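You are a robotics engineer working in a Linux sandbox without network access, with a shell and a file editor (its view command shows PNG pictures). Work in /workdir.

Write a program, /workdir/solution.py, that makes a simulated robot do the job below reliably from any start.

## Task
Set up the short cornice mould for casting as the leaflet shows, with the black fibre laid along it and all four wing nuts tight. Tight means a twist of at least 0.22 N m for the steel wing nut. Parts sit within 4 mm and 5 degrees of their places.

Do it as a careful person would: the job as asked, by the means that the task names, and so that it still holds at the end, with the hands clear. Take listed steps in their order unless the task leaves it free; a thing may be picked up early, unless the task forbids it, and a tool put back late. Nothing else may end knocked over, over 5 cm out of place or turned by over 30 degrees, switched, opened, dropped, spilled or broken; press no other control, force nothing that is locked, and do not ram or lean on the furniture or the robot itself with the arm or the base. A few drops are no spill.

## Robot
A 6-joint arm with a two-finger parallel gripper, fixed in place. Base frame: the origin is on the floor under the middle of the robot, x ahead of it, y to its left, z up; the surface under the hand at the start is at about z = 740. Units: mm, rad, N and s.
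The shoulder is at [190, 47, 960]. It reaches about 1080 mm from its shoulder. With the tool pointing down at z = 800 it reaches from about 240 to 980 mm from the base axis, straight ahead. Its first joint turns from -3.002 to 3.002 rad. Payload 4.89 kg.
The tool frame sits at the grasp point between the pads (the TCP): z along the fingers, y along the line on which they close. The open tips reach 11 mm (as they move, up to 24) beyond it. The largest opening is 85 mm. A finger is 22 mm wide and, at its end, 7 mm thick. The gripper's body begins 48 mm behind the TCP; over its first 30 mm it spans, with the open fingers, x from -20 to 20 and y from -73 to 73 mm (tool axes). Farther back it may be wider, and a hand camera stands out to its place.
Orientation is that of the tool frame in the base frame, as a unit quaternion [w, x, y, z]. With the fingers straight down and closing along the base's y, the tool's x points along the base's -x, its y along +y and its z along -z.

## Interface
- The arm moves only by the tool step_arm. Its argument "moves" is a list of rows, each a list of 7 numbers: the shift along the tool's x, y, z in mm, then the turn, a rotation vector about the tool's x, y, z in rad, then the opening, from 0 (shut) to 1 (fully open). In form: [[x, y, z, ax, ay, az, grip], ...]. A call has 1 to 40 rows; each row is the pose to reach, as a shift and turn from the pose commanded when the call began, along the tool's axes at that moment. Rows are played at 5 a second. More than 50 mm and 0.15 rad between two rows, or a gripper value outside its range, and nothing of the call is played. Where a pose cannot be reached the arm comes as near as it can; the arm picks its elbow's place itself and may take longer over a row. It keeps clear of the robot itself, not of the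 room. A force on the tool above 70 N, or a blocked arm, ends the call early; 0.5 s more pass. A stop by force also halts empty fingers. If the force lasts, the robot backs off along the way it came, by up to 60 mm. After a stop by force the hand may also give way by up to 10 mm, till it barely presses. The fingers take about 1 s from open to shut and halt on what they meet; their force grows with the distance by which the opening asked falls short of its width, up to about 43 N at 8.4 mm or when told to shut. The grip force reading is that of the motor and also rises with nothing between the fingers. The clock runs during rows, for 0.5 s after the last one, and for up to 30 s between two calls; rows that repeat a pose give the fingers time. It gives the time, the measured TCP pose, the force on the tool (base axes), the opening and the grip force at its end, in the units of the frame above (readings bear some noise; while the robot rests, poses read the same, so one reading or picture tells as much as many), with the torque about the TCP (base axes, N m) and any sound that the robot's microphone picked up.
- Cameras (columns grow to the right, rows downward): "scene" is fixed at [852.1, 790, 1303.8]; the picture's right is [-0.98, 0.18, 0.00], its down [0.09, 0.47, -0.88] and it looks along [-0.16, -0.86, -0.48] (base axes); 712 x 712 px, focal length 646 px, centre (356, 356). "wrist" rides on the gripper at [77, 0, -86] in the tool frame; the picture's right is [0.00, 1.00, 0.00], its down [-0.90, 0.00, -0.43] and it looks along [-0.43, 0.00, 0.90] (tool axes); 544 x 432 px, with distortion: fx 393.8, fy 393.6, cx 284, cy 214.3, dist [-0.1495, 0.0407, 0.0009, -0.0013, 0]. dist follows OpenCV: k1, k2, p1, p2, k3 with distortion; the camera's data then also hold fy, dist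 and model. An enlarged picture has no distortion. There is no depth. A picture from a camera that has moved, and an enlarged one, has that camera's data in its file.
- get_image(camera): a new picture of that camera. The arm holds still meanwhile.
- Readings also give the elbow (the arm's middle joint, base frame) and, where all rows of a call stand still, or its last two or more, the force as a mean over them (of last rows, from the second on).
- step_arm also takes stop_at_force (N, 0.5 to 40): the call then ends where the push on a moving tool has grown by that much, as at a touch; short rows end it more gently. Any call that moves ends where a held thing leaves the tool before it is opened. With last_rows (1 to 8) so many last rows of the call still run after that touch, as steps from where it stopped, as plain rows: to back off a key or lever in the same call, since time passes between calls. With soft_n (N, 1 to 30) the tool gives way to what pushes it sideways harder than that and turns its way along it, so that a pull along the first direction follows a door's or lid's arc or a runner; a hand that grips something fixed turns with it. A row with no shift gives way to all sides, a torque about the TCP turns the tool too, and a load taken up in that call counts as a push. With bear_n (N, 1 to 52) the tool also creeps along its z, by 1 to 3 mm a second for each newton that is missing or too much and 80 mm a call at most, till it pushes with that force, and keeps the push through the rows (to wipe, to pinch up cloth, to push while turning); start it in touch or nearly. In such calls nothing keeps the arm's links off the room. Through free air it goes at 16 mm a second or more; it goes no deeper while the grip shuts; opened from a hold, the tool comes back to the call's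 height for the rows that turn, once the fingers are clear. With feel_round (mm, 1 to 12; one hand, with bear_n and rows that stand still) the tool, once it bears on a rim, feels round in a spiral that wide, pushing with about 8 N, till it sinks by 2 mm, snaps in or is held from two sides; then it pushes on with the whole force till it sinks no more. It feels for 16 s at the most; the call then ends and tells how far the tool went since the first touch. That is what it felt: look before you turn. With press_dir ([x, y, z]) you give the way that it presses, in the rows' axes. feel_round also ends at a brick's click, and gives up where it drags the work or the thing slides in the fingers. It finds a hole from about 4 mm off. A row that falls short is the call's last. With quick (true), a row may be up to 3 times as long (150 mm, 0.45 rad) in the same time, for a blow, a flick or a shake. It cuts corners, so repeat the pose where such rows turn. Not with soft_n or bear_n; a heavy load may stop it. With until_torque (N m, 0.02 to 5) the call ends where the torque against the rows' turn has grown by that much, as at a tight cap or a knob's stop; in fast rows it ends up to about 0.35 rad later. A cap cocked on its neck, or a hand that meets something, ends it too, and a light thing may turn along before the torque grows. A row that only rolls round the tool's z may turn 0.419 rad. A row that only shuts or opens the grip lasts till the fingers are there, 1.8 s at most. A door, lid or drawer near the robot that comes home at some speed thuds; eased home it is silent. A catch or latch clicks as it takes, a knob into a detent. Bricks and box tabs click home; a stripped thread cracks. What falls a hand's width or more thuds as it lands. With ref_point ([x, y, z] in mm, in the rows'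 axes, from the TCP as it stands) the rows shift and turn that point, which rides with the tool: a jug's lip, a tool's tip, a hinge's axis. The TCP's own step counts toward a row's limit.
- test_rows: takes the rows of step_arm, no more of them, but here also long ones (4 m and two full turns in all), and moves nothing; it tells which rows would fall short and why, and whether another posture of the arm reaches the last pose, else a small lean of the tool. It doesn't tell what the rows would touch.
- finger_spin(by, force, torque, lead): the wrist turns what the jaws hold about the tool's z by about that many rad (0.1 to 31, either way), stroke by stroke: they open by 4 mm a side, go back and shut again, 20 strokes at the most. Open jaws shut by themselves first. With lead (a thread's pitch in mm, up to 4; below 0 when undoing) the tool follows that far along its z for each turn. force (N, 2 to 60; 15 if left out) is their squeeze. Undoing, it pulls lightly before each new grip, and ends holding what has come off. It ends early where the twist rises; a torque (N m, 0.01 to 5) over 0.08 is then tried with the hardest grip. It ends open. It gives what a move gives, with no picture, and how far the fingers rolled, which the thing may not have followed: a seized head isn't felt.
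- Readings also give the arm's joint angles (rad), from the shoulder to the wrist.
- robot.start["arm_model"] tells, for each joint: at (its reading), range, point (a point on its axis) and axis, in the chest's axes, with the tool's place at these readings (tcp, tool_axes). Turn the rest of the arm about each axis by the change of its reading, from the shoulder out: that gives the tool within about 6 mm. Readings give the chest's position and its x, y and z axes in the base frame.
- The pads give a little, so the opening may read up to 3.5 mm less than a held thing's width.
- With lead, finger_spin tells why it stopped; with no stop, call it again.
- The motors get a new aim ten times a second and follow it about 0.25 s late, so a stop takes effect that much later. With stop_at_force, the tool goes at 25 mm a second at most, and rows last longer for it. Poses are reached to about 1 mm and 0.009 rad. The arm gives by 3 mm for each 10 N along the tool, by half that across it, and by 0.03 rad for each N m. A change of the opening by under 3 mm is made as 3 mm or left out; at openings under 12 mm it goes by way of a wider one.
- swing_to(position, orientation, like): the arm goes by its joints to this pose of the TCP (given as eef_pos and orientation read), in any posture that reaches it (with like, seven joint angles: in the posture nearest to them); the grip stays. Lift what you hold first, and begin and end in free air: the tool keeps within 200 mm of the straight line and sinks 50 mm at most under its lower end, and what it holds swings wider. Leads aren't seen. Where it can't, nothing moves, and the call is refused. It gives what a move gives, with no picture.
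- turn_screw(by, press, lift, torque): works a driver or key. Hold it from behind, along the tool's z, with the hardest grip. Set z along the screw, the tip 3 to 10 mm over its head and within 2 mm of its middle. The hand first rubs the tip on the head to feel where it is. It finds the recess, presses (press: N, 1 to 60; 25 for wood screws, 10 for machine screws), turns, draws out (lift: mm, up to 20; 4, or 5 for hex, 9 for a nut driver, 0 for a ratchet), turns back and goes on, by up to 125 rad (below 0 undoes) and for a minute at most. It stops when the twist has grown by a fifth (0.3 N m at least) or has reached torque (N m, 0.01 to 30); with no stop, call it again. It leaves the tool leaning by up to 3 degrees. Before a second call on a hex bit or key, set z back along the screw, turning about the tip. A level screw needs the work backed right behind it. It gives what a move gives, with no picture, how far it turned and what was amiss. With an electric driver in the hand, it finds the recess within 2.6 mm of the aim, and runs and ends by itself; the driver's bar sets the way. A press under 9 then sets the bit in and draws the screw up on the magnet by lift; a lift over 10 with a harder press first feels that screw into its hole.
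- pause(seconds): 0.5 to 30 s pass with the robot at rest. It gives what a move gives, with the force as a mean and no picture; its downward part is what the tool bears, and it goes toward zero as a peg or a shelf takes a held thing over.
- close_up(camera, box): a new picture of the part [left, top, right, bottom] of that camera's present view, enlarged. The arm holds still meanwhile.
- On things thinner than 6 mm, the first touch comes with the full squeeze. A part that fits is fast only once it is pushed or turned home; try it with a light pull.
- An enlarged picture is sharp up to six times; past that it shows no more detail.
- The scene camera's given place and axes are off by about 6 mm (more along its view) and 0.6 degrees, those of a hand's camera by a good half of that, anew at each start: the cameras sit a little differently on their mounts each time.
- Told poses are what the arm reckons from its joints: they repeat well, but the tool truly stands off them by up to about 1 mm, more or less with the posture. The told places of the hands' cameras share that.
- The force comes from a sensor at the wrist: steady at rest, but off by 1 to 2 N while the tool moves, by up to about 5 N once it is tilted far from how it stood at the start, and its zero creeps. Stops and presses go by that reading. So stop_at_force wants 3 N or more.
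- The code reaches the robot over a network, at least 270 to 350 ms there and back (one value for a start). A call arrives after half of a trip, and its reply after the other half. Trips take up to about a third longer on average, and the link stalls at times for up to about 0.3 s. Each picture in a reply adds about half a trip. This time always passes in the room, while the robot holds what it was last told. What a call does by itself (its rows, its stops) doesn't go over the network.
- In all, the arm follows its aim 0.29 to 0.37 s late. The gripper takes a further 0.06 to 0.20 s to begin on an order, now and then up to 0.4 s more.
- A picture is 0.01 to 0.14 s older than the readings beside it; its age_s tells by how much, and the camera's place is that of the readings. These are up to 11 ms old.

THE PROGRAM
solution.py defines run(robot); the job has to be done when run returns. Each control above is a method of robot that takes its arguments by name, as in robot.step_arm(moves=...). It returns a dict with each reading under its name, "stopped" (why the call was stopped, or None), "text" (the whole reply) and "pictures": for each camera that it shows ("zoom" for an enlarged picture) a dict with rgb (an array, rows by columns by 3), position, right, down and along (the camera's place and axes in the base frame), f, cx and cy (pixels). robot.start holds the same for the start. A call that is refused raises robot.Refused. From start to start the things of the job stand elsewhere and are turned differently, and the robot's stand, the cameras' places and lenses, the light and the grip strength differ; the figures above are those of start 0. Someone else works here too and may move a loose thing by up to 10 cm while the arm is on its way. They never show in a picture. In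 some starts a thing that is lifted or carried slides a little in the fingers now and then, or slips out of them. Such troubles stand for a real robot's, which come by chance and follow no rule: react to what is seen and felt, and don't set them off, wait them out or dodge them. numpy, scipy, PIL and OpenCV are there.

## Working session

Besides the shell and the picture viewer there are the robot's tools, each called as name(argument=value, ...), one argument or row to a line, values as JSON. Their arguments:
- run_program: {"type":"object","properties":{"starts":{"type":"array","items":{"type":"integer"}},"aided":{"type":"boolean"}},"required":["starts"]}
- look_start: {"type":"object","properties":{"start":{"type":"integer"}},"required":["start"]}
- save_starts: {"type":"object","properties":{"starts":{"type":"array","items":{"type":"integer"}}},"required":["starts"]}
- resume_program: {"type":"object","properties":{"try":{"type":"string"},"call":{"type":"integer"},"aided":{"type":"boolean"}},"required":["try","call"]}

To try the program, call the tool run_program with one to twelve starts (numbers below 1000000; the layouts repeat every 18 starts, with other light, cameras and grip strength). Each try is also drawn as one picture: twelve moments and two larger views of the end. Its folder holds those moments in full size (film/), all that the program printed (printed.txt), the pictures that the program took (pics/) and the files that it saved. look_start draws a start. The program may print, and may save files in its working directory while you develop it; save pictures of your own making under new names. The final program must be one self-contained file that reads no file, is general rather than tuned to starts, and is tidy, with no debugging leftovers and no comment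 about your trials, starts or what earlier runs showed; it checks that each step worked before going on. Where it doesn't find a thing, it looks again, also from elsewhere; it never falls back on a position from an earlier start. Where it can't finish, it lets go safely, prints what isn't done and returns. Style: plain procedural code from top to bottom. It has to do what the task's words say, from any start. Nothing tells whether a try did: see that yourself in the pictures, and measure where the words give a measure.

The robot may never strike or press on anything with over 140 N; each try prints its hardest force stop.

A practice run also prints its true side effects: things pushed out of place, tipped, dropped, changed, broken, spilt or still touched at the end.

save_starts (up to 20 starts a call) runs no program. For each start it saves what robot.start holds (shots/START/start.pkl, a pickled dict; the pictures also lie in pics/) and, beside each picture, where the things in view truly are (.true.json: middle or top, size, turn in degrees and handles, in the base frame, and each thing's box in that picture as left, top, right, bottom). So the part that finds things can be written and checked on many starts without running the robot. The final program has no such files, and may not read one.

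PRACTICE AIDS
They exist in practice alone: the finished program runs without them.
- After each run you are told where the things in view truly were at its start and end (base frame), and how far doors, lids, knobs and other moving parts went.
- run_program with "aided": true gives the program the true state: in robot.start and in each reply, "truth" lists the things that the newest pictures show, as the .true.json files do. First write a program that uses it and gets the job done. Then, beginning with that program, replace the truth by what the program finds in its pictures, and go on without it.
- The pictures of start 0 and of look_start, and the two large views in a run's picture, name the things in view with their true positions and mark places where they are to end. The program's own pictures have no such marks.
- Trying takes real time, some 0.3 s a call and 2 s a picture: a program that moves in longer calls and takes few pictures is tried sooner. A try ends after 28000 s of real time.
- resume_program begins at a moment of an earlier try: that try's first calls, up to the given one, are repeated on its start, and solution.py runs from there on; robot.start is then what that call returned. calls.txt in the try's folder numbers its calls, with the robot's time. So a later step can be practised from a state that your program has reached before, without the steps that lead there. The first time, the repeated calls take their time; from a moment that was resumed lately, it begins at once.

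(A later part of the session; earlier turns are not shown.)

```bash
cd /workdir && cat src/g_plan.py src/k_run.py x_dev.py
```

```text
# ---------------------------------------------------------------- planning grasps
# A grasp is the tool's pose in the frame of the thing that it holds.

# How far a thing is guided by its seat, and how much of that it may slide down by itself.
ENTRY = {"rule": STUD_TOP, "stop": RULE_TOP, "wad": 0, "lath": 12, "bridge": 12, "pin": 32, "nut": 0}
SLIDE = {"rule": 14, "stop": 16, "wad": 4, "lath": 4, "bridge": 4, "pin": 8, "nut": 0}
PITCHES = (0, -10, 10, -20, 20, -30, 30, -40, 40, -50, 50)
LEANS = (0, -8, 8, -17, 17, -28, 28, -38, 38)
FETCH = 10
# A bar's width, its lower and upper face, the heights and spots at which it is pinched, and the cost of a spot.
BARS = {"rule": (30, 0, 42, (19, 25), (0, -15, 15, -30, 30), 0.1),
        "stop": (12, 0, 48, (29, 35), (0, -12, 12, -24, 24), 0.05),
        "lath": (14, 0, 20, (4, 9), range(-160, 161, 20), 0.025),
        "bridge": (18, 16, 30, (13.5, 19), range(-75, 76, 15), 0.05)}


def hold(cost, base, width, pitches=PITCHES, leans=(0,), rough=False):
    """Where a thing can be pinched: base is the frame of the finger tips' lowest point.

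    A hold that costs FETCH or more only serves to get the thing to a better spot or pose.
    In a rough one the thing may turn as the fingers shut.
    """
    return SimpleNamespace(cost=cost, base=base, width=width, pitches=pitches, leans=leans, rough=rough)


def bar_holds(thing):
    width, low, high, levels, spots, rate = BARS[thing.kind]
    holds = [hold(abs(x) * rate + abs(z - levels[0]) / 4, shift(x, 0, z), width, leans=LEANS) for z in levels for x in spots]
    for quarter in range(4) if thing.odd else ():
        across, deep = (high - low, width) if quarter % 2 else (width, high - low)
        top = shift(0, 0, (low + high) / 2) @ spin(EX, quarter * np.pi / 2) @ shift(0, 0, deep / 2)
        holds += [hold(FETCH + abs(x) * rate + 40 / bite, shift(x, 0, 0) @ top @ shift(0, 0, -bite), across,
                       leans=LEANS[:5])
                  for x in spots for bite in min(deep - 1.5, 23) * np.array([1, 0.75, 0.45])
                  if (thing.pose @ top)[2, 2] > -0.3]
    return holds


def stands_up(thing):
    return thing.pose[2, 2] > 0.97


def nut_holds(thing):
    """Across the tips of the wings."""
    if stands_up(thing):
        return [hold(0, shift(0, 0, 7) @ spin(EZ, np.pi / 2), 41, (0,))]
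    if abs(thing.pose[2, 0]) > 0.45:
        return []
    bottom = carry(thing.pose, skin("nut"))[:, 2].min() - 0.8
    level = frame(np.r_[carry(thing.pose, WING_TIPS.mean(0))[:2], bottom]) @ spin(EZ, heading(thing.pose[:3, 0]) + np.pi / 2)
    return [hold(abs(x) / 10 + up / 3, inverse(thing.pose) @ level @ shift(x, 0, tips_gap(thing) + up), 41)
            for x in (0, -4.5, 4.5, -8.5, 8.5) for up in (0, 2.5)]


def tips_gap(thing):
    """How far the finger tips stay off the table; they must brush it to get hold of a wing that lies on it."""
    if thing.kind != "nut":
        return 1.2
    low = carry(thing.pose, WING_TIPS)[:, 2].min() - carry(thing.pose, skin("nut"))[:, 2].min()
    return float(np.clip(low - 5, -1.0, 1.2))


def rough_holds(thing):
    """From above, for a small thing that lies anyhow. The farther it must turn between the pads, the worse."""
    points, holds = carry(thing.pose, skin(thing.kind)), []
    along = heading(thing.pose[:3, 2 if thing.kind == "pin" else 0])
    narrowest = min(np.ptp(points @ turn(EZ * (along + yaw)) @ EY) for yaw in (0, np.pi / 2))
    for yaw in np.arange(12) * np.pi / 12:
        slant = abs(np.sin(2 * yaw)) * (np.ptp(points @ turn(EZ * (along + yaw)) @ EY) - narrowest + 6) / 4
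        for aside in (0, -6, 6):
            level = frame(points.mean(0)) @ spin(EZ, along + yaw) @ shift(aside, 0, 0)
            local = carry(inverse(level), points)
            local = local[abs(local[:, 0]) < 12]
            low, high = local.min(0) - 0.8, local.max(0) + 0.8
            for share in (0.1, 0.35, 0.55):
                base = level @ shift(0, (low[1] + high[1]) / 2, low[2] + share * (high[2] - low[2]))
                holds.append(hold(FETCH + slant + abs(aside) / 4 + 6 * share,
                                  inverse(thing.pose) @ base, high[1] - low[1], rough=True))
    return holds


def holds(thing):
    if thing.kind in BARS:
        return bar_holds(thing)
    if thing.kind == "pin":
        return rough_holds(thing) + [hold(0.3 * (low - 34), shift(0, 0, low) @ spin(EZ, yaw), 14, PITCHES + (-62, 62))
                                     for low in (34, 38) for yaw in np.arange(24) * np.pi / 24 + heading(thing.pose[2])]
    return rough_holds(thing) + (nut_holds(thing) if thing.kind == "nut" else [hold(0, shift(-9, 0, 2.5), 40)])


def grasps(thing, fetching):
    """All ways to take a thing from above, the best first. A hand that leans across a bar rolls it into its pads."""
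    options = []
    for spot in [spot for spot in holds(thing) if fetching or spot.cost < FETCH]:
        for pitch in np.radians(spot.pitches):
            rise = 7 * np.cos(pitch) + 11 * abs(np.sin(pitch))
            pose = spot.base @ shift(0, 0, rise) @ DOWN @ spin(EY, pitch) @ shift(0, 0, 7 - tip(spot.width))
            cost = spot.cost + 2 * abs(pitch)
            if thing.kind == "nut" and not spot.rough:
                x, _, z = carry(inverse(pose), WING_TIPS).T
                bite = min(11 - abs(x).max(), tip(spot.width) - z.max())
                cost += 10 / bite if bite > 1.2 else np.inf
            if cost < np.inf and (thing.pose @ pose)[2, 2] < -0.4:
                options += [SimpleNamespace(cost=cost + 1.5 * bool(lean) + 4 * abs(lean), pose=pose @ half, lean=lean,
                                            width=spot.width, rough=spot.rough)
                            for half in (np.eye(4), HALF_TURN) for lean in np.radians(spot.leans)]
    return sorted(options, key=lambda option: option.cost)


HALF_TURN = spin(EZ, np.pi)


def closing_pose(cell, thing, grasp):
    """Where the tool shuts for a grasp, with the finger tips kept off the table."""
    reach = tip(grasp.width) - 8
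    tool = thing.pose @ grasp.pose @ shift(0, 0, reach) @ spin(EX, grasp.lean) @ shift(0, 0, -reach)
    pads = solids(tool, hand_boxes(grasp.width + 14 * bool(grasp.lean))[5:])
    return moved(tool, EZ * max(0, cell.table + tips_gap(thing) - lowest(pads)))


def above(cell, tool, height):
    """The tool raised, and drawn toward the robot where its reach calls for that."""
    inward = unit((cell.pivots[0] - tool[:3, 3]) * (1, 1, 0))
    poses = [moved(tool, height * EZ + pull * inward) for pull in (0, 10, 20, 35, 60, 100)]
    return next((pose for pose in poses if solve(cell, pose, 0.7) is not None), poses[-1])


def approach(cell, thing, tool, opening):
    """The poses by which the tool comes in: above all that stands on the table, then just short of the thing."""
    if thing.kind in BARS and abs(thing.pose[2, 0]) > 0.7:
        return above(cell, tool @ shift(0, 0, -90), 25), tool @ shift(0, 0, -75)
    low = lowest(solids(tool, hand_boxes(opening)[5:]))
    top = carry(thing.pose, corners(SHAPES[thing.kind]["boxes"]))[..., 2].max() - 12 * (thing.kind == "rule")
    near = tool @ shift(0, 0, -(top + 6 - low) / max(-tool[2, 2], 0.5))
    return above(cell, near, max(25, cell.table + CRUISE - top - 6)), near


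def pick_cost(cell, thing, tool, width, others):
    """The cost of coming in to a pose, and the best opening for that; None where it can't be done."""
    joints = solve(cell, tool)
    if joints is None or clearance(cell, tool, width + 5, others, joints) < 0.8:
        return None
    hover, near = approach(cell, thing, tool, width)
    if any(solve(cell, pose, 0.3) is None for pose in (hover, near, moved(tool, 15 * EZ))):
        return None
    if clearance(cell, tool, width, slab(cell.table), joints) < tips_gap(thing) - 0.3:
        return None
    own, best = bulk(thing), (0.8, None)
    for opening in np.minimum(85, width + np.array([20, 16, 12, 9, 7, 5])):
        inner = gap(solids(tool, hand_boxes(opening)), own)
        outer = min(clearance(cell, pose, opening, others, joints) for pose in (tool, blend(tool, near, 0.5), near, hover))
        if min(inner, outer) > best[0]:
            best = min(inner, outer), opening
        if outer > inner:
            break
    return best[1] and (8 / best[0] + 2 * (1 + tool[2, 2]) + 0.02 * abs(joints[5] - cell.joints[5]), best[1])


def place_cost(cell, kind, grasp, width, goal, others):
    """The cost of letting a thing go at a goal, and how far above it; None where it can't be done."""
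    tool = goal @ grasp
    joints = solve(cell, tool)
    if joints is None or solve(cell, moved(tool, EZ * (ENTRY[kind] + 50)), 0.7) is None:
        return None
    for slide in np.arange(0, SLIDE[kind] + 1, 2):
        room = min(clearance(cell, moved(tool, EZ * (slide + d)), width + 7, others, joints) for d in (0, 20))
        if room > 1:
            return 1 / room + 0.05 * slide + 0.01 * abs(joints[5]), slide
    return None


def steep_goals(kind, grasp, goals):
    """The goals at which the hand would still point down well enough."""
    least = 0.05 if kind == "nut" else 0.4
    return [(cost, goal) for cost, goal in goals if goal[2, :3] @ grasp[:3, 2] < -least]


def best_goal(cell, kind, grasp, width, goals, others):
    """Of goals with their costs, the one at which a held thing is best let go: cost, goal, slide."""
    best = None
    for cost, goal in sorted(steep_goals(kind, grasp, goals), key=lambda option: option[0]):
        if best and cost + 0.3 > best[0] and cost > 0:
            break
        result = place_cost(cell, kind, grasp, width, goal, others)
        if result and (best is None or cost + result[0] < best[0]):
            best = cost + result[0], goal, result[1]
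    return best


def plan_pick(cell, thing, goals=None, fetching=False):
    """The best way to take a thing so that it can be let go at one of the goals, if there are any."""
    others, best = surroundings(cell, thing, floor=-3), None
    for grasp in grasps(thing, fetching):
        if best and grasp.cost + 1 > best.cost:
            break
        if goals is not None and not steep_goals(thing.kind, grasp.pose, goals):
            continue
        tool = closing_pose(cell, thing, grasp)
        held = grasp.pose if grasp.lean else inverse(thing.pose) @ tool
        raised = apart(held, grasp.pose)[0]
        taking = raised < 7 and pick_cost(cell, thing, tool, grasp.width, others[:-1])
        if not taking:
            continue
        cost = grasp.cost + taking[0] + 0.2 * raised + 3 * sum(
            distance < 6 and angle < 0.15 for distance, angle in (apart(tool, other) for other in thing.misses))
        if goals and (best is None or cost < best.cost):
            placing = best_goal(cell, thing.kind, held, grasp.width, goals, others)
            cost += placing[0] if placing else np.inf
        if cost < (best.cost if best else np.inf):
            best = SimpleNamespace(cost=cost, thing=thing, grasp=grasp, opening=taking[1])
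    return best


def free_spots(cell, thing, ways):
    """The best poses on the table, with their costs, at which a thing rests in one of some ways with room all round.

    The top of a bar is not to face away from the robot, as the hand could not get at it there.
    """
    others = np.concatenate([surroundings(cell, thing)[:-1], solids(cell.bed.pose, box(230, 130, 60)[None])])
    boxes, spots = SHAPES[thing.kind]["boxes"], []
    for way in ways:
        rest = resting(thing.kind, way)[0]
        for spot in chart(cell.bed.pose @ shift(0, -50, -PLATE), (560, 160), 40).points.reshape(-1, 3):
            outward = (spot - cell.pivots[0]) * (1, 1, 0)
            for yaw in np.arange(12) * np.pi / 6 if 480 < np.linalg.norm(outward) < 800 else ():
                pose = frame(spot) @ spin(EZ, yaw) @ rest
                if thing.kind in BARS and pose[:3, 2] @ unit(outward) > 0.3:
                    continue
                room = gap(solids(pose, boxes), others, 80)
                if room > 25 and (abs(carry(inverse(cell.bed.pose) @ pose, corners(boxes))[..., :2]) < (590, 235)).all():
                    spots.append(((80 - room) / 10 + np.linalg.norm(spot - thing.pose[:3, 3]) / 300, pose))
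    spots = sorted(spots, key=lambda option: option[0])[:60 * len(ways)]
    return [(0.1 + cost - spots[0][0], pose) for cost, pose in spots]


def parking(cell, thing):
    """Lists of free spots for a thing, the most useful first.

    A bar that has fallen over is stood on its end, to be taken by its other faces; a pin on its head is toppled.
    """
    now = frame(axes=thing.pose[:3, :3])
    if thing.kind in BARS:
        choices = [[np.eye(4)], [spin(EY, side * np.pi / 2) for side in SIDES], [spin(EX, k * np.pi / 2) for k in (1, 2, 3)]]
    elif thing.kind == "pin" and now[2, 2] < -0.5:
        choices = [[spin(axis, side) @ now for axis in (EX, EY) for side in SIDES]]
    else:
        choices = [[np.eye(4)]] if thing.kind == "wad" or now[2, 2] > 0.9 else []
    return (free_spots(cell, thing, ways) for ways in choices + [[now]])


def variants(kind, pose):
    """The poses in which a thing fills the same place, each with no cost."""
    return [(0, pose @ spin(EZ, 2 * np.pi * k / SYMMETRY[kind])) for k in range(SYMMETRY[kind])]


def stands(cell):
    """Poses, with their costs, from which a wing nut that is let go comes to stand on a side rule.

    With the wings across the rule, the fingers can reach down on both sides of it.
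    """
    spots = [(0, yaw, abs(yaw)) for yaw in (0, -0.4, 0.4)] + [
        (x, side * np.pi / 2, 1.5) for side in SIDES for x in (0, 141 * side)]
    return [(cost + abs(lean - 0.35) + 2 * (side > 0),
             cell.bed.pose @ shift(x, side * STUD_Y, RULE_TOP + 7.5 * np.sin(lean)) @ spin(EZ, yaw + flip)
             @ spin(EX, lean * (1 if flip else -1)))
            for side in SIDES for x, yaw, cost in spots for flip in (0, np.pi) for lean in np.radians([5, 17, 28])]


# ---------------------------------------------------------------- the mould

CORE_TOP = 31.5


def mould():
    """The places in the leaflet's order. Each names the places that it rests on, and where along it."""
    def place(name, kind, pose, *rests):
        return SimpleNamespace(name=name, kind=kind, pose=pose, rests=rests, thing=None, done=False)

    across = spin(EZ, np.pi / 2)
    hands, depths = {-1: "left", 1: "right"}, {-1: "near", 1: "far"}
    rules = {b: place(f"{depths[b]} side rule", "rule", shift(0, b * STUD_Y, 0) @ spin(EZ, np.pi * (b > 0)))
             for b in (1, -1)}
    nuts = [place(f"{depths[b]} {hands[a]} wing nut", "nut", shift(a * STUD_X, b * STUD_Y, RULE_TOP))
            for b in (1, -1) for a in SIDES]
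    stops = {a: place(f"{hands[a]} end stop", "stop", shift(a * GROOVE_X, 0, 0) @ across,
                      *[(rules[b], b * 63) for b in SIDES]) for a in SIDES}
    wads = [place(f"{name} fibre wad", "wad", shift(x, 0, CORE_TOP))
            for name, x in (("left", -100), ("middle", 0), ("right", 100))]
    laths = [place(f"{depths[b]} lath", "lath", shift(0, b * NOTCH_Y, NOTCH_Z),
                   *[(stops[a], a * GROOVE_X) for a in SIDES]) for b in (1, -1)]
    bridges = {a: place(f"{hands[a]} bridge", "bridge", shift(a * PEG_X, 0, RULE_TOP) @ across,
                        *[(rules[b], b * STUD_Y) for b in SIDES]) for a in SIDES}
    pins = [place(f"{depths[b]} {hands[a]} pin", "pin", shift(a * PEG_X, b * PIN_Y, RULE_TOP + BRIDGE_TOP - 32),
                  (bridges[a], 0)) for a in SIDES for b in (1, -1)]
    return [*rules.values(), *nuts, *stops.values(), *wads, *laths, *bridges.values(), *pins]


def seat(cell, place):
    """Where a place really is: it goes with the things that it rests on."""
    drawn = cell.bed.pose @ place.pose
    if not place.rests:
        return drawn
    ends = carry(drawn, [x * EX for _, x in place.rests])
    real = np.array([carry(under.thing.pose @ inverse(cell.bed.pose @ under.pose), end)
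                     for (under, _), end in zip(place.rests, ends)])
    yaw = wrap(heading(real[-1] - real[0]) - heading(ends[-1] - ends[0]))
    return frame(drawn[:3, 3] + (real - ends).mean(0) * (1, 1, 0), turn(EZ * yaw) @ drawn[:3, :3])

# ---------------------------------------------------------------- the job

def hemmed_in(cell, places):
    """The loose things that lie where an earlier part is to go, or could no longer be taken when their turn comes."""
    later, stuck = SimpleNamespace(**vars(cell)), []
    kinds = list(dict.fromkeys(place.kind for place in places))
    for step, kind in enumerate(kinds):
        built = [SimpleNamespace(kind=place.kind, pose=cell.bed.pose @ place.pose) for place in places if place.kind in kinds[:step]]
        for thing in [thing for thing in cell.things if thing.kind == kind]:
            later.things = built + [other for other in cell.things if other.kind not in kinds[:step + 1]]
            if any(gap(bulk(thing), bulk(part)) < 2 for part in built) or plan_pick(later, thing) is None:
                stuck.append(thing)
    return stuck


def prepare(cell, places):
    if not find_bed(cell):
        return False
    survey(cell)
    for thing in hemmed_in(cell, places):
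        fetch(cell, thing)
    return True


def take_off(cell, place):
    """Take a part off the mould again; returns whether that worked."""
    thing = place.thing
    place.done = thing.placed = False
    for _ in range(3):
        if on_mould(cell, thing):
            fetch(cell, thing)
    return not on_mould(cell, thing)


def on_mould(cell, thing):
    known = any(other is thing for other in cell.things)
    return known and (abs(carry(inverse(cell.bed.pose), middle(thing))[:2]) < (200, 100)).all()


def dig_out(cell, places):
    """Get at a part that has fallen into the mould, by taking off what covers it; returns whether that worked."""
    covers = [place for place in places[::-1] if place.done and place.kind in ("pin", "bridge", "lath")]
    for thing in [thing for thing in cell.things if thing.odd and not thing.placed and on_mould(cell, thing)]:
        for count in range(1, len(covers) + 1):
            if plan_pick(without(cell, [place.thing for place in covers[:count]]), thing, fetching=True):
                return all(take_off(cell, place) for place in covers[:count]) and fetch(cell, thing)
    return False


def review(cell, places):
    """Check that the parts which merely lie on the mould are still in place; where not, they are to be laid anew."""
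    cell.shaken = False
    for number, place in enumerate(places):
        if place.done and place.kind in ("wad", "lath") and not inspect(cell, place, place.thing, 1.4):
            place.done = place.thing.placed = False
            place.thing.odd = True
            for later in places[:number:-1]:
                if later.done and later.kind != place.kind:
                    take_off(cell, later)


def build(cell, places):
    for _ in range(len(places) + 14):
        place = next((place for place in places if not place.done), None)
        if place is None:
            return
        checkpoint(cell, places, place)  #dbg
        place.done = fasten(cell, place) if place.kind == "nut" else fill(cell, place)
        if not place.done and not dig_out(cell, places):
            print('FAILED', place.name)  #dbg
            return
        if cell.shaken or all(place.done for place in places):
            review(cell, places)


def run(robot):
    cell, places = connect(robot), mould()
    if prepare(cell, places):
        build(cell, places)
    if cell.held:
        park(cell)
    go(cell, above(cell, cell.aim, 120))
    missing = [place.name for place in places if not place.done]
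    print("Not done: " + ", ".join(missing) if missing else "The mould is set up.")

# ---- dev wrapper
import pickle, os, json, time, traceback
np.set_printoptions(suppress=True, precision=1, linewidth=250)
class Proxy:
    def __init__(s, robot, n=0): s.r=robot; s.n=n; s.start=robot.start; s.Refused=robot.Refused; s.t=0
    def __getattr__(s, name):
        f=getattr(s.r,name)
        def call(**k):
            s.n+=1; r=f(**k); s.t=r.get('time_s',s.t)
            if name=='close_up': print('      [pic',s.n,']',end='')
            if r.get('stopped') and 'stop_at_force' not in k and 'until_torque' not in k: print('    STOPPED',s.n,r['stopped'])
            for l in r.get('text','').split('\n'):
                if 'sound' in l.lower() or 'heard' in l.lower() or 'thud' in l.lower(): print('    SOUND',s.n,l[:200])
            return r
        return call
CFG=json.load(open('/workdir/cfg.json'))
def save(cell,places,tag):
    r=cell.robot; cell.robot=None
    pickle.dump((cell,places,r.n),open(f'state_{r.n:04d}_{tag}.pkl','wb')); cell.robot=r
    print(f'== {tag} call {r.n} t={r.t:.0f} cpu={time.process_time():.0f}',flush=True)
class Until(Exception): pass
def checkpoint(cell,places,place):
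    save(cell,places,place.name.replace(' ','_')); DROP['place']=place.name
    if place.name==CFG.get('until'): raise Until
DROP={'rng':None,'left':None,'done':set(),'place':'', 'held':None}
_play=play
def play(cell, poses, opening=None, **options):
    if cell.held is not DROP['held']:
        DROP['held']=cell.held; DROP['left']=None
        if cell.held and DROP['place'] not in DROP['done'] and DROP['rng'].random()<CFG.get('drop',{}).get(cell.held.kind,0):
            DROP['left']=int(DROP['rng'].integers(*CFG.get('rows',(4,24))))
    if cell.held and DROP['left'] is not None and not options and opening is None:
        if DROP['left']<len(poses):
            k=DROP['left']; DROP['left']=None; DROP['done'].add(DROP['place']); was=cell.opening
            if k: _play(cell,poses[:k])
            print('    INJECT',cell.held.kind,(inverse(cell.bed.pose)@cell.tool@inverse(cell.grasp))[:3,3])
            _play(cell,[poses[k]]*2,min(85,cell.width+22)); _play(cell,[poses[k]]*3,was)
            return False
        DROP['left']-=len(poses)
    return _play(cell,poses,opening,**options)
_run=run; _connect=connect; _mould=mould; _prepare=prepare
def run(robot):
    global connect,mould,prepare
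    if CFG.get('state'):
        cell,places,n=pickle.load(open(CFG['state'],'rb')); cell.robot=Proxy(robot,n); note(cell,robot.start)
        connect=lambda r:cell; mould=lambda:places; prepare=lambda c,p:True
    if CFG.get('skip'):
        mould=lambda:[p for p in _mould() if p.kind not in CFG['skip']]
    DROP['rng']=np.random.default_rng(int(abs(sum(robot.start['eef_pos']))*10)+CFG.get('seed',0))
    import sys
    out=sys.stdout; sys.stdout=open('log.txt','w',buffering=1)
    try: _run(Proxy(robot))
    except Until: print('until')
    except Exception: print(traceback.format_exc())
    sys.stdout=out
    L=open('log.txt').read().split('\n')
    print('\n'.join(l.strip()[:60] for l in L[:-2] if any(k in l for k in ('LOST','Error','FAILED')))[-200:]); print(L[-2][:120])
```

```bash
cd /workdir && cat src/i_handle.py src/j_nut.py
```

```text
# ---------------------------------------------------------------- picking and placing

WAD_GRIP = 27.0


def pick(cell, plan):
    """Take a thing as planned and lift it; returns whether it is in the hand."""
    thing, grasp = plan.thing, plan.grasp
    print('  pick', thing.kind, 'cost', round(plan.cost, 1), 'at', (inverse(cell.bed.pose) @ thing.pose)[:3, 3], 'open', plan.opening, 'lean', round(grasp.lean, 2), 'G', grasp.pose[:3, 3], grasp.pose[:3, 2])  #dbg
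    planned, views = thing.pose, []
    if thing.kind == "pin" and visit(cell, middle(thing), 200, lean=-0.25):
        views = [look(cell, outer_points(thing), 12)] * 2
    hover, _ = approach(cell, thing, closing_pose(cell, thing, grasp), plan.opening)
    if not travel(cell, hover, plan.opening):
        return retire(cell, thing)
    wide = look(cell)
    lost = strays(cell, wide, thing)
    if not lost and not refit(cell, thing, views + [wide if thing.kind in ("rule", "lath") else look(cell, outer_points(thing))]):
        lost = [thing]
    for other in lost:
        look_again(cell, other)
    if lost or apart(planned, thing.pose)[1] > 0.3:
        return False
    tool = closing_pose(cell, thing, grasp)
    hover, near = approach(cell, thing, tool, plan.opening)
    if not go(cell, near, step=20):
        return retire(cell, thing)
    trim(cell, near, (0, 0, 40))
    arrived = go(cell, moved(cell.aim, tool[:3, 3] - near[:3, 3]), stop_at_force=5)
    print('    down', arrived, (inverse(tool) @ cell.tool)[:3, 3], cell.force)  #dbg
    if not arrived and apart(cell.tool, tool)[0] > 2.5:
        thing.misses.append(tool)
        go(cell, near)
        return retire(cell, thing)
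    jaws(cell, WAD_GRIP if thing.kind == "wad" else 0)
    print('    shut', cell.width, cell.squeeze, cell.force)  #dbg
    least = cell.opening + 2 if grasp.rough or thing.kind == "wad" else grasp.width - 6
    if not least < cell.width < grasp.width + (12 if grasp.rough else 4):
        thing.misses.append(tool)
        jaws(cell, plan.opening)
        go(cell, near)
        return retire(cell, thing)
    held = grasp.pose if grasp.lean else inverse(thing.pose) @ cell.tool
    cell.held, cell.gripped = thing, cell.width
    cell.grasp = held if grasp.rough else squared(held, grasp.pose)
    learn_depth(cell)
    go(cell, moved(cell.aim, 15 * EZ), step=5)
    rise(cell)
    return holding(cell)


def squared(held, planned):
    """The grasp once the pads have centred the thing and turned it flat against them."""
    change = inverse(planned) @ held
    return planned @ frame(change[:3, 3] * (1, 0, 1), turn(turn_of(change) * EY))


def retire(cell, thing):
    """After a failed approach: find the thing anew."""
    print('    retire', cell.stopped)  #dbg
    look_again(cell, thing)
    return False


def gripping(cell):
    return cell.width > max(cell.gripped - 6, cell.opening + 1.5)


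def holding(cell, view=None):
    """Check the grasp. A thing that has turned in the fingers is put down; one that has slipped out is looked for."""
    thing = cell.held
    thing.pose = cell.tool @ inverse(cell.grasp)
    if gripping(cell):
        measure_grasp(cell, view)
        return True
    jaws(cell, cell.opening)
    print('    LOST', thing.kind, cell.width, (inverse(cell.bed.pose) @ thing.pose)[:3, 3])  #dbg
    if cell.width > cell.opening + 2:
        cell.gripped = cell.width
        rise(cell)
        park(cell)
    else:
        cell.held, cell.shaken = None, True
        thing.pose = moved(thing.pose, EZ * (cell.table - outer_points(thing)[:, 2].min()))
        look_again(cell, thing)
    return False


def bring(cell, goal, height):
    """Carry the held thing to a height over a goal; returns whether it got there."""
    for _ in range(3):
        arrived = travel(cell, above(cell, goal @ cell.grasp, height))
        if not holding(cell):
            return False
        if arrived:
            return True
        height += 25
    return False


def let_go(cell, pose):
    """Open the fingers a little and draw them off a thing that rests at a pose."""
    thing = cell.held
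    jaws(cell, cell.gripped + (13 if thing.kind == "wad" else 9))
    thing.pose, thing.examined, thing.misses, cell.held = pose, False, [], None
    hover, near = approach(cell, thing, cell.aim, cell.opening)
    play(cell, line(cell.aim, near, 10) + line(near, hover, 20) + [hover])


def set_down(cell, goals):
    """Put the held thing down at the best of some poses; returns whether it got there."""
    thing = cell.held
    choice = best_goal(cell, thing.kind, cell.grasp, cell.gripped, goals, surroundings(cell, floor=-3))
    if choice is None:
        return False
    goal = choice[1]
    if not bring(cell, goal, max(30, cell.table + CRUISE - lowest(solids(goal, SHAPES[thing.kind]["boxes"])))):
        return False
    go(cell, moved(goal @ cell.grasp, 10 * EZ), step=15)
    if not holding(cell):
        return False
    if thing.kind in BARS:
        trim(cell, moved(goal @ cell.grasp, 6 * EZ))
    lower(cell, goal, 0.3, 3)
    let_go(cell, frame(np.r_[(cell.tool @ inverse(cell.grasp))[:2, 3], goal[2, 3]], goal[:3, :3]))
    return True


def park(cell):
    """Put the held thing on a free spot of the table, or, failing that, down where it is."""
    thing = cell.held
    parked = any(set_down(cell, goals) or not cell.held for goals in parking(cell, thing))
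    if not parked:
        go(cell, moved(cell.aim, -250 * EZ), step=5, stop_at_force=4)
        let_go(cell, cell.tool @ inverse(cell.grasp))
    if not thing.examined and (thing.kind in ("nut", "pin") or not parked):
        look_again(cell, thing)


def plan_fetch(cell, thing):
    return next(filter(None, (plan_pick(cell, thing, goals, True) for goals in parking(cell, thing))), None)


def without(cell, things):
    """The cell as it would be with some things gone."""
    return SimpleNamespace(**{**vars(cell), "things": [one for one in cell.things if all(one is not gone for gone in things)]})


def obstacle(cell, thing, cost):
    """A loose neighbour without which a thing could be taken at less than some cost, if there is one."""
    near = [(gap(bulk(thing), bulk(other), 150), other) for other in cell.things
            if other.kind in ENTRY and other is not thing and not other.placed]
    for distance, other in sorted(near, key=lambda pair: pair[0])[:4]:
        plan = distance < 150 and plan_pick(without(cell, [other]), thing, fetching=True)
        if plan and plan.cost < cost:
            return other
    return None


def fetch(cell, thing, make_room=True):
    """Carry a thing to where it is easier to take, after what is in the way; returns whether there was a way to do that."""
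    plan = plan_fetch(cell, thing)
    if make_room and (plan is None or plan.cost > FETCH + 8):
        other = obstacle(cell, thing, plan.cost - 2 if plan else np.inf)
        if other and fetch(cell, other, False):
            plan = plan_fetch(cell, thing)
    print('  fetch', thing.kind, bool(plan))  #dbg
    if plan and pick(cell, plan):
        park(cell)
    return plan is not None


def take(cell, kind, goals):
    """Get a loose thing of a kind into the hand, held so that it can be let go at one of the goals.

    One that has been moved or dropped comes first, as it may lie in the way.
    """
    for _ in range(16):
        loose = [thing for thing in cell.things if thing.kind == kind and not thing.placed]
        if not loose:
            if not look_again(cell, new_thing(cell, kind, cell.bed.pose @ shift(0, 0, -PLATE))):
                return False
            continue
        for group in ([thing for thing in loose if thing.odd], loose):
            plans = [plan for plan in (plan_pick(cell, thing, goals(thing)) for thing in group) if plan]
            if plans and pick(cell, min(plans, key=lambda plan: plan.cost)):
                return True
            if plans or any(fetch(cell, thing) for thing in group):
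                break
        else:
            return False
    return False


def align(cell, place, height):
    """Hold the thing at a height over its seat, as measured in one picture with what it is to rest on."""
    thing = cell.held
    for _ in range(2):
        tool = moved(seat(cell, place), height * EZ) @ cell.grasp
        go(cell, tool, step=15)
        thing.pose = cell.tool @ inverse(cell.grasp)
        view = look(cell, np.vstack([outer_points(thing), carry(seat(cell, place), (0, 0, 20))]), 20)
        if not holding(cell, view):
            return False
        for under in [under.thing for under, _ in place.rests]:
            pose, share, _ = fit(SHAPES[under.kind], under.pose, [view], (0.4, 0.4, 0.2, 0, 0, 0.002), (1.5, 0.8), blockers(cell, under))
            print('    under', under.kind, round(share, 2), (inverse(under.pose) @ pose)[:3, 3])  #dbg
            if share > 0.6:
                under.pose = pose
        distance, angle = apart(tool, moved(seat(cell, place), height * EZ) @ cell.grasp)
        if distance < 2 and angle < 0.02:
            break
    trim(cell, moved(seat(cell, place), height * EZ) @ cell.grasp, inverse(cell.grasp)[:3, 3])
    print('    aligned', (inverse(seat(cell, place)) @ cell.tool @ inverse(cell.grasp))[:3, 3], 1000 * turn_of(inverse(seat(cell, place)) @ cell.tool @ inverse(cell.grasp)))  #dbg
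    return True


def height_over(cell, goal):
    return (cell.tool @ inverse(cell.grasp))[2, 3] - goal[2, 3]


def lower(cell, goal, height, force):
    """Lower the held thing till it is at a height over a goal, or touches; returns how high it then is."""
    go(cell, moved(cell.aim, (height - height_over(cell, goal)) * EZ), step=2.5, stop_at_force=force)
    print('    lower', height, (inverse(goal) @ cell.tool @ inverse(cell.grasp))[:3, 3], cell.force, cell.moment, bool(cell.stopped))  #dbg
    return height_over(cell, goal)


def insert(cell, place):
    """Put the held thing into its seat; returns whether it was let go there."""
    thing, entry = cell.held, ENTRY[place.kind]
    choice = best_goal(cell, thing.kind, cell.grasp, cell.gripped, variants(thing.kind, seat(cell, place)), surroundings(cell))
    if choice is None:
        return False
    cell.grasp = inverse(seat(cell, place)) @ choice[1] @ cell.grasp
    if not bring(cell, seat(cell, place), entry + 35):
        return False
    for _ in range(3):
        if not align(cell, place, entry + 7):
            return False
        goal, upright = seat(cell, place), cell.aim[:3, :3]
        room = place_cost(cell, thing.kind, cell.grasp, cell.gripped, goal, surroundings(cell))
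        if room is None:
            break
        height = lower(cell, goal, room[1] - 1.5 * (room[1] == 0), 3.5)
        if not gripping(cell):
            return holding(cell)
        if entry and height > max(entry - 5, room[1] + 2):
            play(cell, [cell.aim] * 3, bear_n=6, feel_round=3, press_dir=(-cell.aim[2, :3]).tolist())
            print('    felt', (inverse(goal) @ cell.tool @ inverse(cell.grasp))[:3, 3], cell.force, cell.text[-300:].split('\n')[-1])  #dbg
            play(cell, [frame(cell.tool[:3, 3], upright)] * 2)
            if not holding(cell):
                return False
            height = max(carry(thing.pose, [x * EX for _, x in place.rests] + [0 * EX])[:, 2]) - goal[2, 3]
        if entry and room[1] + 2 < height < entry - 3:
            height = lower(cell, goal, room[1], 7)
        if not entry or height < max(room[1] + 2.5, entry - 25):
            let_go(cell, goal)
            return True
        go(cell, frame(cell.tool[:3, 3] + (entry + 7 - height) * EZ, upright), step=8)
    rise(cell)
    return False


def seated(cell, place, thing, slack=1.0):
    """Whether a thing is at its place. A wad's height is hard to tell."""
    error = inverse(cell.bed.pose @ place.pose) @ nearest_variant(thing.kind, thing.pose, cell.bed.pose @ place.pose)
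    offset = error[:3, 3] * (1, 1, 0.3 if thing.kind == "wad" else 1)
    return np.linalg.norm(offset) < 3.2 * slack and abs(heading(error[:3, 0])) < 0.06 * slack and error[2, 2] > 0.98


def inspect(cell, place, thing, slack=1.0):
    """Measure a thing at its place; returns whether it sits there."""
    thing.pose = nearest_variant(thing.kind, thing.pose, cell.bed.pose @ place.pose)
    views = [look(cell, outer_points(thing), 15)]
    if visit(cell, middle(thing), 300 if thing.kind in ("rule", "lath") else 190, lean=0.3):
        views.append(look(cell, outer_points(thing), 15))
    give = (3, 3, 1, 0.1, 0.05, 0.1) if thing.kind == "wad" else (3, 1.5, 0.4, 0.01, 0.002, 0.01)
    pose, share, _ = fit(SHAPES[thing.kind], thing.pose, views, give, (5, 3, 2, 1), blockers(cell, thing))
    if share < 0.85 and thing.kind != "wad":
        raised, better, _ = fit(SHAPES[thing.kind], moved(thing.pose, 5 * EZ), views, (3, 2, 6, 0.03, 0.05, 0.01),
                                (9, 5, 3, 2, 1), blockers(cell, thing))
        print('    raised', round(share, 2), round(better, 2), (inverse(cell.bed.pose @ place.pose) @ raised)[:3, 3])  #dbg
        if better > share + 0.08:
            pose, share = raised, better
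    error = inverse(cell.bed.pose @ place.pose) @ pose  #dbg
    print('    inspect', place.name, round(share, 2), error[:3, 3], np.degrees(turn_of(error)))  #dbg
    if share > 0.7:
        thing.pose = grooved(cell, pose, views, thing) if thing.kind == "rule" else pose
    elif look_again(cell, thing):
        thing.pose = nearest_variant(thing.kind, thing.pose, cell.bed.pose @ place.pose)
    else:
        return False
    return seated(cell, place, thing, slack)


def fill(cell, place):
    """Get a thing to its place, trying again where that fails."""
    for _ in range(6):
        if not take(cell, place.kind, lambda thing: variants(place.kind, seat(cell, place))):
            return False
        thing = cell.held
        if not insert(cell, place) and cell.held:
            park(cell)
        elif seated(cell, place, thing, 2) and inspect(cell, place, thing):
            thing.placed, place.thing = True, thing
            return True
        thing.odd = True
    return False

# ---------------------------------------------------------------- wing nuts

LEAD, WRIST_END, HUB, HUB_GRIP, SNUG, TIGHT = 1.25, 2.8, 14.0, 3.5, 0.15, 0.42


def nut_goals(cell, place, thing):
    """A nut that lies is first stood on a side rule; one that stands goes on its stud."""
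    if not stands_up(thing):
        return stands(cell)
    return [(0, moved(seat(cell, place), (STUD_TOP - RULE_TOP) * EZ) @ spin(EZ, yaw)) for yaw in np.arange(4) * np.pi / 2]


def on_axis(cell, spot, roll):
    """The tool straight down at a spot, with the wrist at a given angle."""
    joints = solve(cell, frame(spot) @ DOWN, 0)
    return frame(spot) @ DOWN @ spin(EZ, roll - joints[5])


def roll_by(cell, angle, sink=0.0, step=0.4, **options):
    """Turn the tool about its own axis, or about that of the nut that it holds, while it sinks. Above zero tightens."""
    count = int(np.ceil(abs(angle) / step))
    axis = inverse(cell.grasp) @ DOWN if cell.held else np.eye(4)
    poses = [moved(cell.aim @ axis @ spin(EZ, angle * k / count) @ inverse(axis), -sink * k / count * EZ)
             for k in range(1, count + 1)]
    done = True
    for first in range(0, count, int(3 / step)):
        done = done and play(cell, poses[first:first + int(3 / step)], **options)
    return done


def start_thread(cell, place):
    """Set the held nut on its stud and turn it till it has caught; returns whether it has."""
    top = moved(seat(cell, place), (STUD_TOP - RULE_TOP) * EZ)
    goal = on_axis(cell, carry(top, cell.grasp[2, 3] * EZ), -WRIST_END) @ inverse(cell.grasp)
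    goal = frame(top[:3, 3]) @ spin(EZ, heading(goal[:3, 0]))
    if not bring(cell, goal, 30):
        return False
    for attempt in range(4):
        go(cell, moved(goal, 6 * EZ) @ cell.grasp, step=12)
        if not holding(cell):
            return False
        if cell.grasp[2, 2] > -0.995 or cell.gripped - cell.width > 1.3:
            break
        aside = 0.7 * bool(attempt) * turn(EZ * 2.1 * attempt) @ EX
        trim(cell, moved(goal, 6 * EZ + aside) @ cell.grasp, inverse(cell.grasp)[:3, 3])
        print('    nut over', (inverse(top) @ cell.tool @ inverse(cell.grasp))[:3, 3], 'j6', cell.joints[5])  #dbg
        free = cell.force
        lower(cell, goal, -4, 3)
        for _ in range(3):
            if cell.force[2] - free[2] < 1.8:
                play(cell, [moved(cell.aim, -EZ)] * 3)
        print('    pressed', height_over(cell, goal), cell.force - free)  #dbg
        if roll_by(cell, 2 * WRIST_END, 2 * WRIST_END * LEAD / (2 * np.pi), 0.13, until_torque=0.2):
            play(cell, [cell.aim] * 2)
            print('    turned', (inverse(top) @ cell.tool @ inverse(cell.grasp))[:3, 3], cell.force - free, cell.moment)  #dbg
            for lift in (2, 1, 1):
                play(cell, [moved(cell.aim, lift * EZ)] * 3)
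                print('    pull', height_over(cell, goal), cell.force - free)  #dbg
                if free[2] - cell.force[2] > 2.5:
                    play(cell, [frame(cell.tool[:3, 3] - EZ, cell.aim[:3, :3])] * 2)
                    return True
        print('    not caught', cell.stopped)  #dbg
        roll_by(cell, -WRIST_END - cell.joints[5], -2, 0.13)
    rise(cell)
    return False


def grip_hub(cell, thing):
    """Roll the open hand back and shut it on a nut's hub, with the wings between the pads; returns whether it holds."""
    lowest_roll = -WRIST_END + 0.1
    tool = moved(thing.pose @ DOWN, (HUB_GRIP + tip(HUB)) * EZ)
    roll = lowest_roll + (solve(cell, tool, 0)[5] - lowest_roll) % np.pi
    jaws(cell, 48)
    roll_by(cell, roll - cell.joints[5])
    trim(cell, frame(tool[:3, 3], cell.aim[:3, :3]))
    cell.untwisted = cell.moment[2]
    play(cell, [cell.aim] * 2, 0)
    print('    hub', cell.width, 'j6', round(cell.joints[5], 2), 'tips', round(cell.tool[2, 3] - tip(HUB) - thing.pose[2, 3], 1), cell.force, cell.moment)  #dbg
    return abs(cell.width - HUB) < 4


def see_nut(cell, thing):
    """Measure how high a nut sits on its stud and how it is turned; returns whether it is there."""
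    view = look(cell, outer_points(thing), 10)
    fits = [fit(SHAPES["nut"], thing.pose @ spin(EZ, yaw), [view], (0.5, 0.5, 1, 0, 0, 0.3), (3, 2, 1, 0.6))
            for yaw in np.arange(8) * np.pi / 8]
    pose, share, _ = max(fits, key=lambda option: option[1])
    print('    see nut', round(share, 2), (inverse(thing.pose) @ pose)[:3, 3], 1000 * turn_of(inverse(thing.pose) @ pose))  #dbg
    if share > 0.5:
        thing.pose = frame(np.r_[thing.pose[:2, 3], pose[2, 3]], pose[:3, :3])
    return share > 0.5


def tighten(cell):
    """Turn on in small steps till the twist is reached or the grip gives; returns the greatest twist."""
    twist = most = cell.moment[2] - cell.untwisted
    while most - 0.1 < twist < TIGHT and cell.joints[5] < WRIST_END + 0.1 and abs(cell.width - HUB) < 4:
        play(cell, [cell.aim @ spin(EZ, np.clip(0.7 * (TIGHT - twist), 0.05, 0.12))] * 2)
        twist = cell.moment[2] - cell.untwisted
        most = max(most, twist)
        print('      tighten', round(twist, 3), round(cell.joints[5], 2), cell.width)  #dbg
    return most


def run_down(cell, place, thing):
    """Turn a nut down its stud, half a turn at a time, and tighten it; returns whether it is tight."""
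    home = seat(cell, place)[:3, 3]
    for _ in range(16):
        if not grip_hub(cell, thing):
            return False
        roll = cell.joints[5]
        twist = 0.0 if roll_by(cell, WRIST_END - roll, 0, 0.2, until_torque=SNUG) else tighten(cell)
        turned = cell.joints[5] - roll
        thing.pose = thing.pose @ spin(EZ, -turned)
        thing.pose[2, 3] = max(home[2], thing.pose[2, 3] - turned * LEAD / (2 * np.pi))
        print('    stroke', round(turned, 2), 'z', round(thing.pose[2, 3] - home[2], 1), 'twist', round(twist, 3), round(cell.moment[2] - cell.untwisted, 3), cell.force)  #dbg
        if twist >= TIGHT - 0.06:
            return True
    return False


def screw_home(cell, place, thing):
    """Run a nut that has caught down its stud; returns whether it is tight and seen to sit on the rule."""
    for _ in range(3):
        tight = run_down(cell, place, thing)
        jaws(cell, 48)
        go(cell, moved(cell.aim, 35 * EZ), step=12)
        if not see_nut(cell, thing):
            return False
        if tight and thing.pose[2, 3] < seat(cell, place)[2, 3] + 2.5:
            return True
    return False


def fasten(cell, place):
    """Get a wing nut on to its stud and tight."""
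    if not cell.before:
        record_mould(cell)
    for _ in range(8):
        if not take(cell, "nut", lambda thing: nut_goals(cell, place, thing)):
            return False
        thing = cell.held
        if not stands_up(thing):
            if set_down(cell, stands(cell)):
                spot = np.r_[thing.pose[:2, 3], cell.bed.pose[2, 3] + RULE_TOP]
                thing.pose, thing.odd = frame(spot) @ spin(EZ, heading(thing.pose[:3, 0])), True
        elif start_thread(cell, place):
            spot = seat(cell, place)[:3, 3] + (STUD_TOP - RULE_TOP - 1.1) * EZ
            thing.pose = frame(spot) @ spin(EZ, heading((cell.tool @ inverse(cell.grasp))[:3, 0]))
            cell.held, thing.placed, place.thing = None, True, thing
            return screw_home(cell, place, thing)
        if cell.held:
            park(cell)
    return False
```

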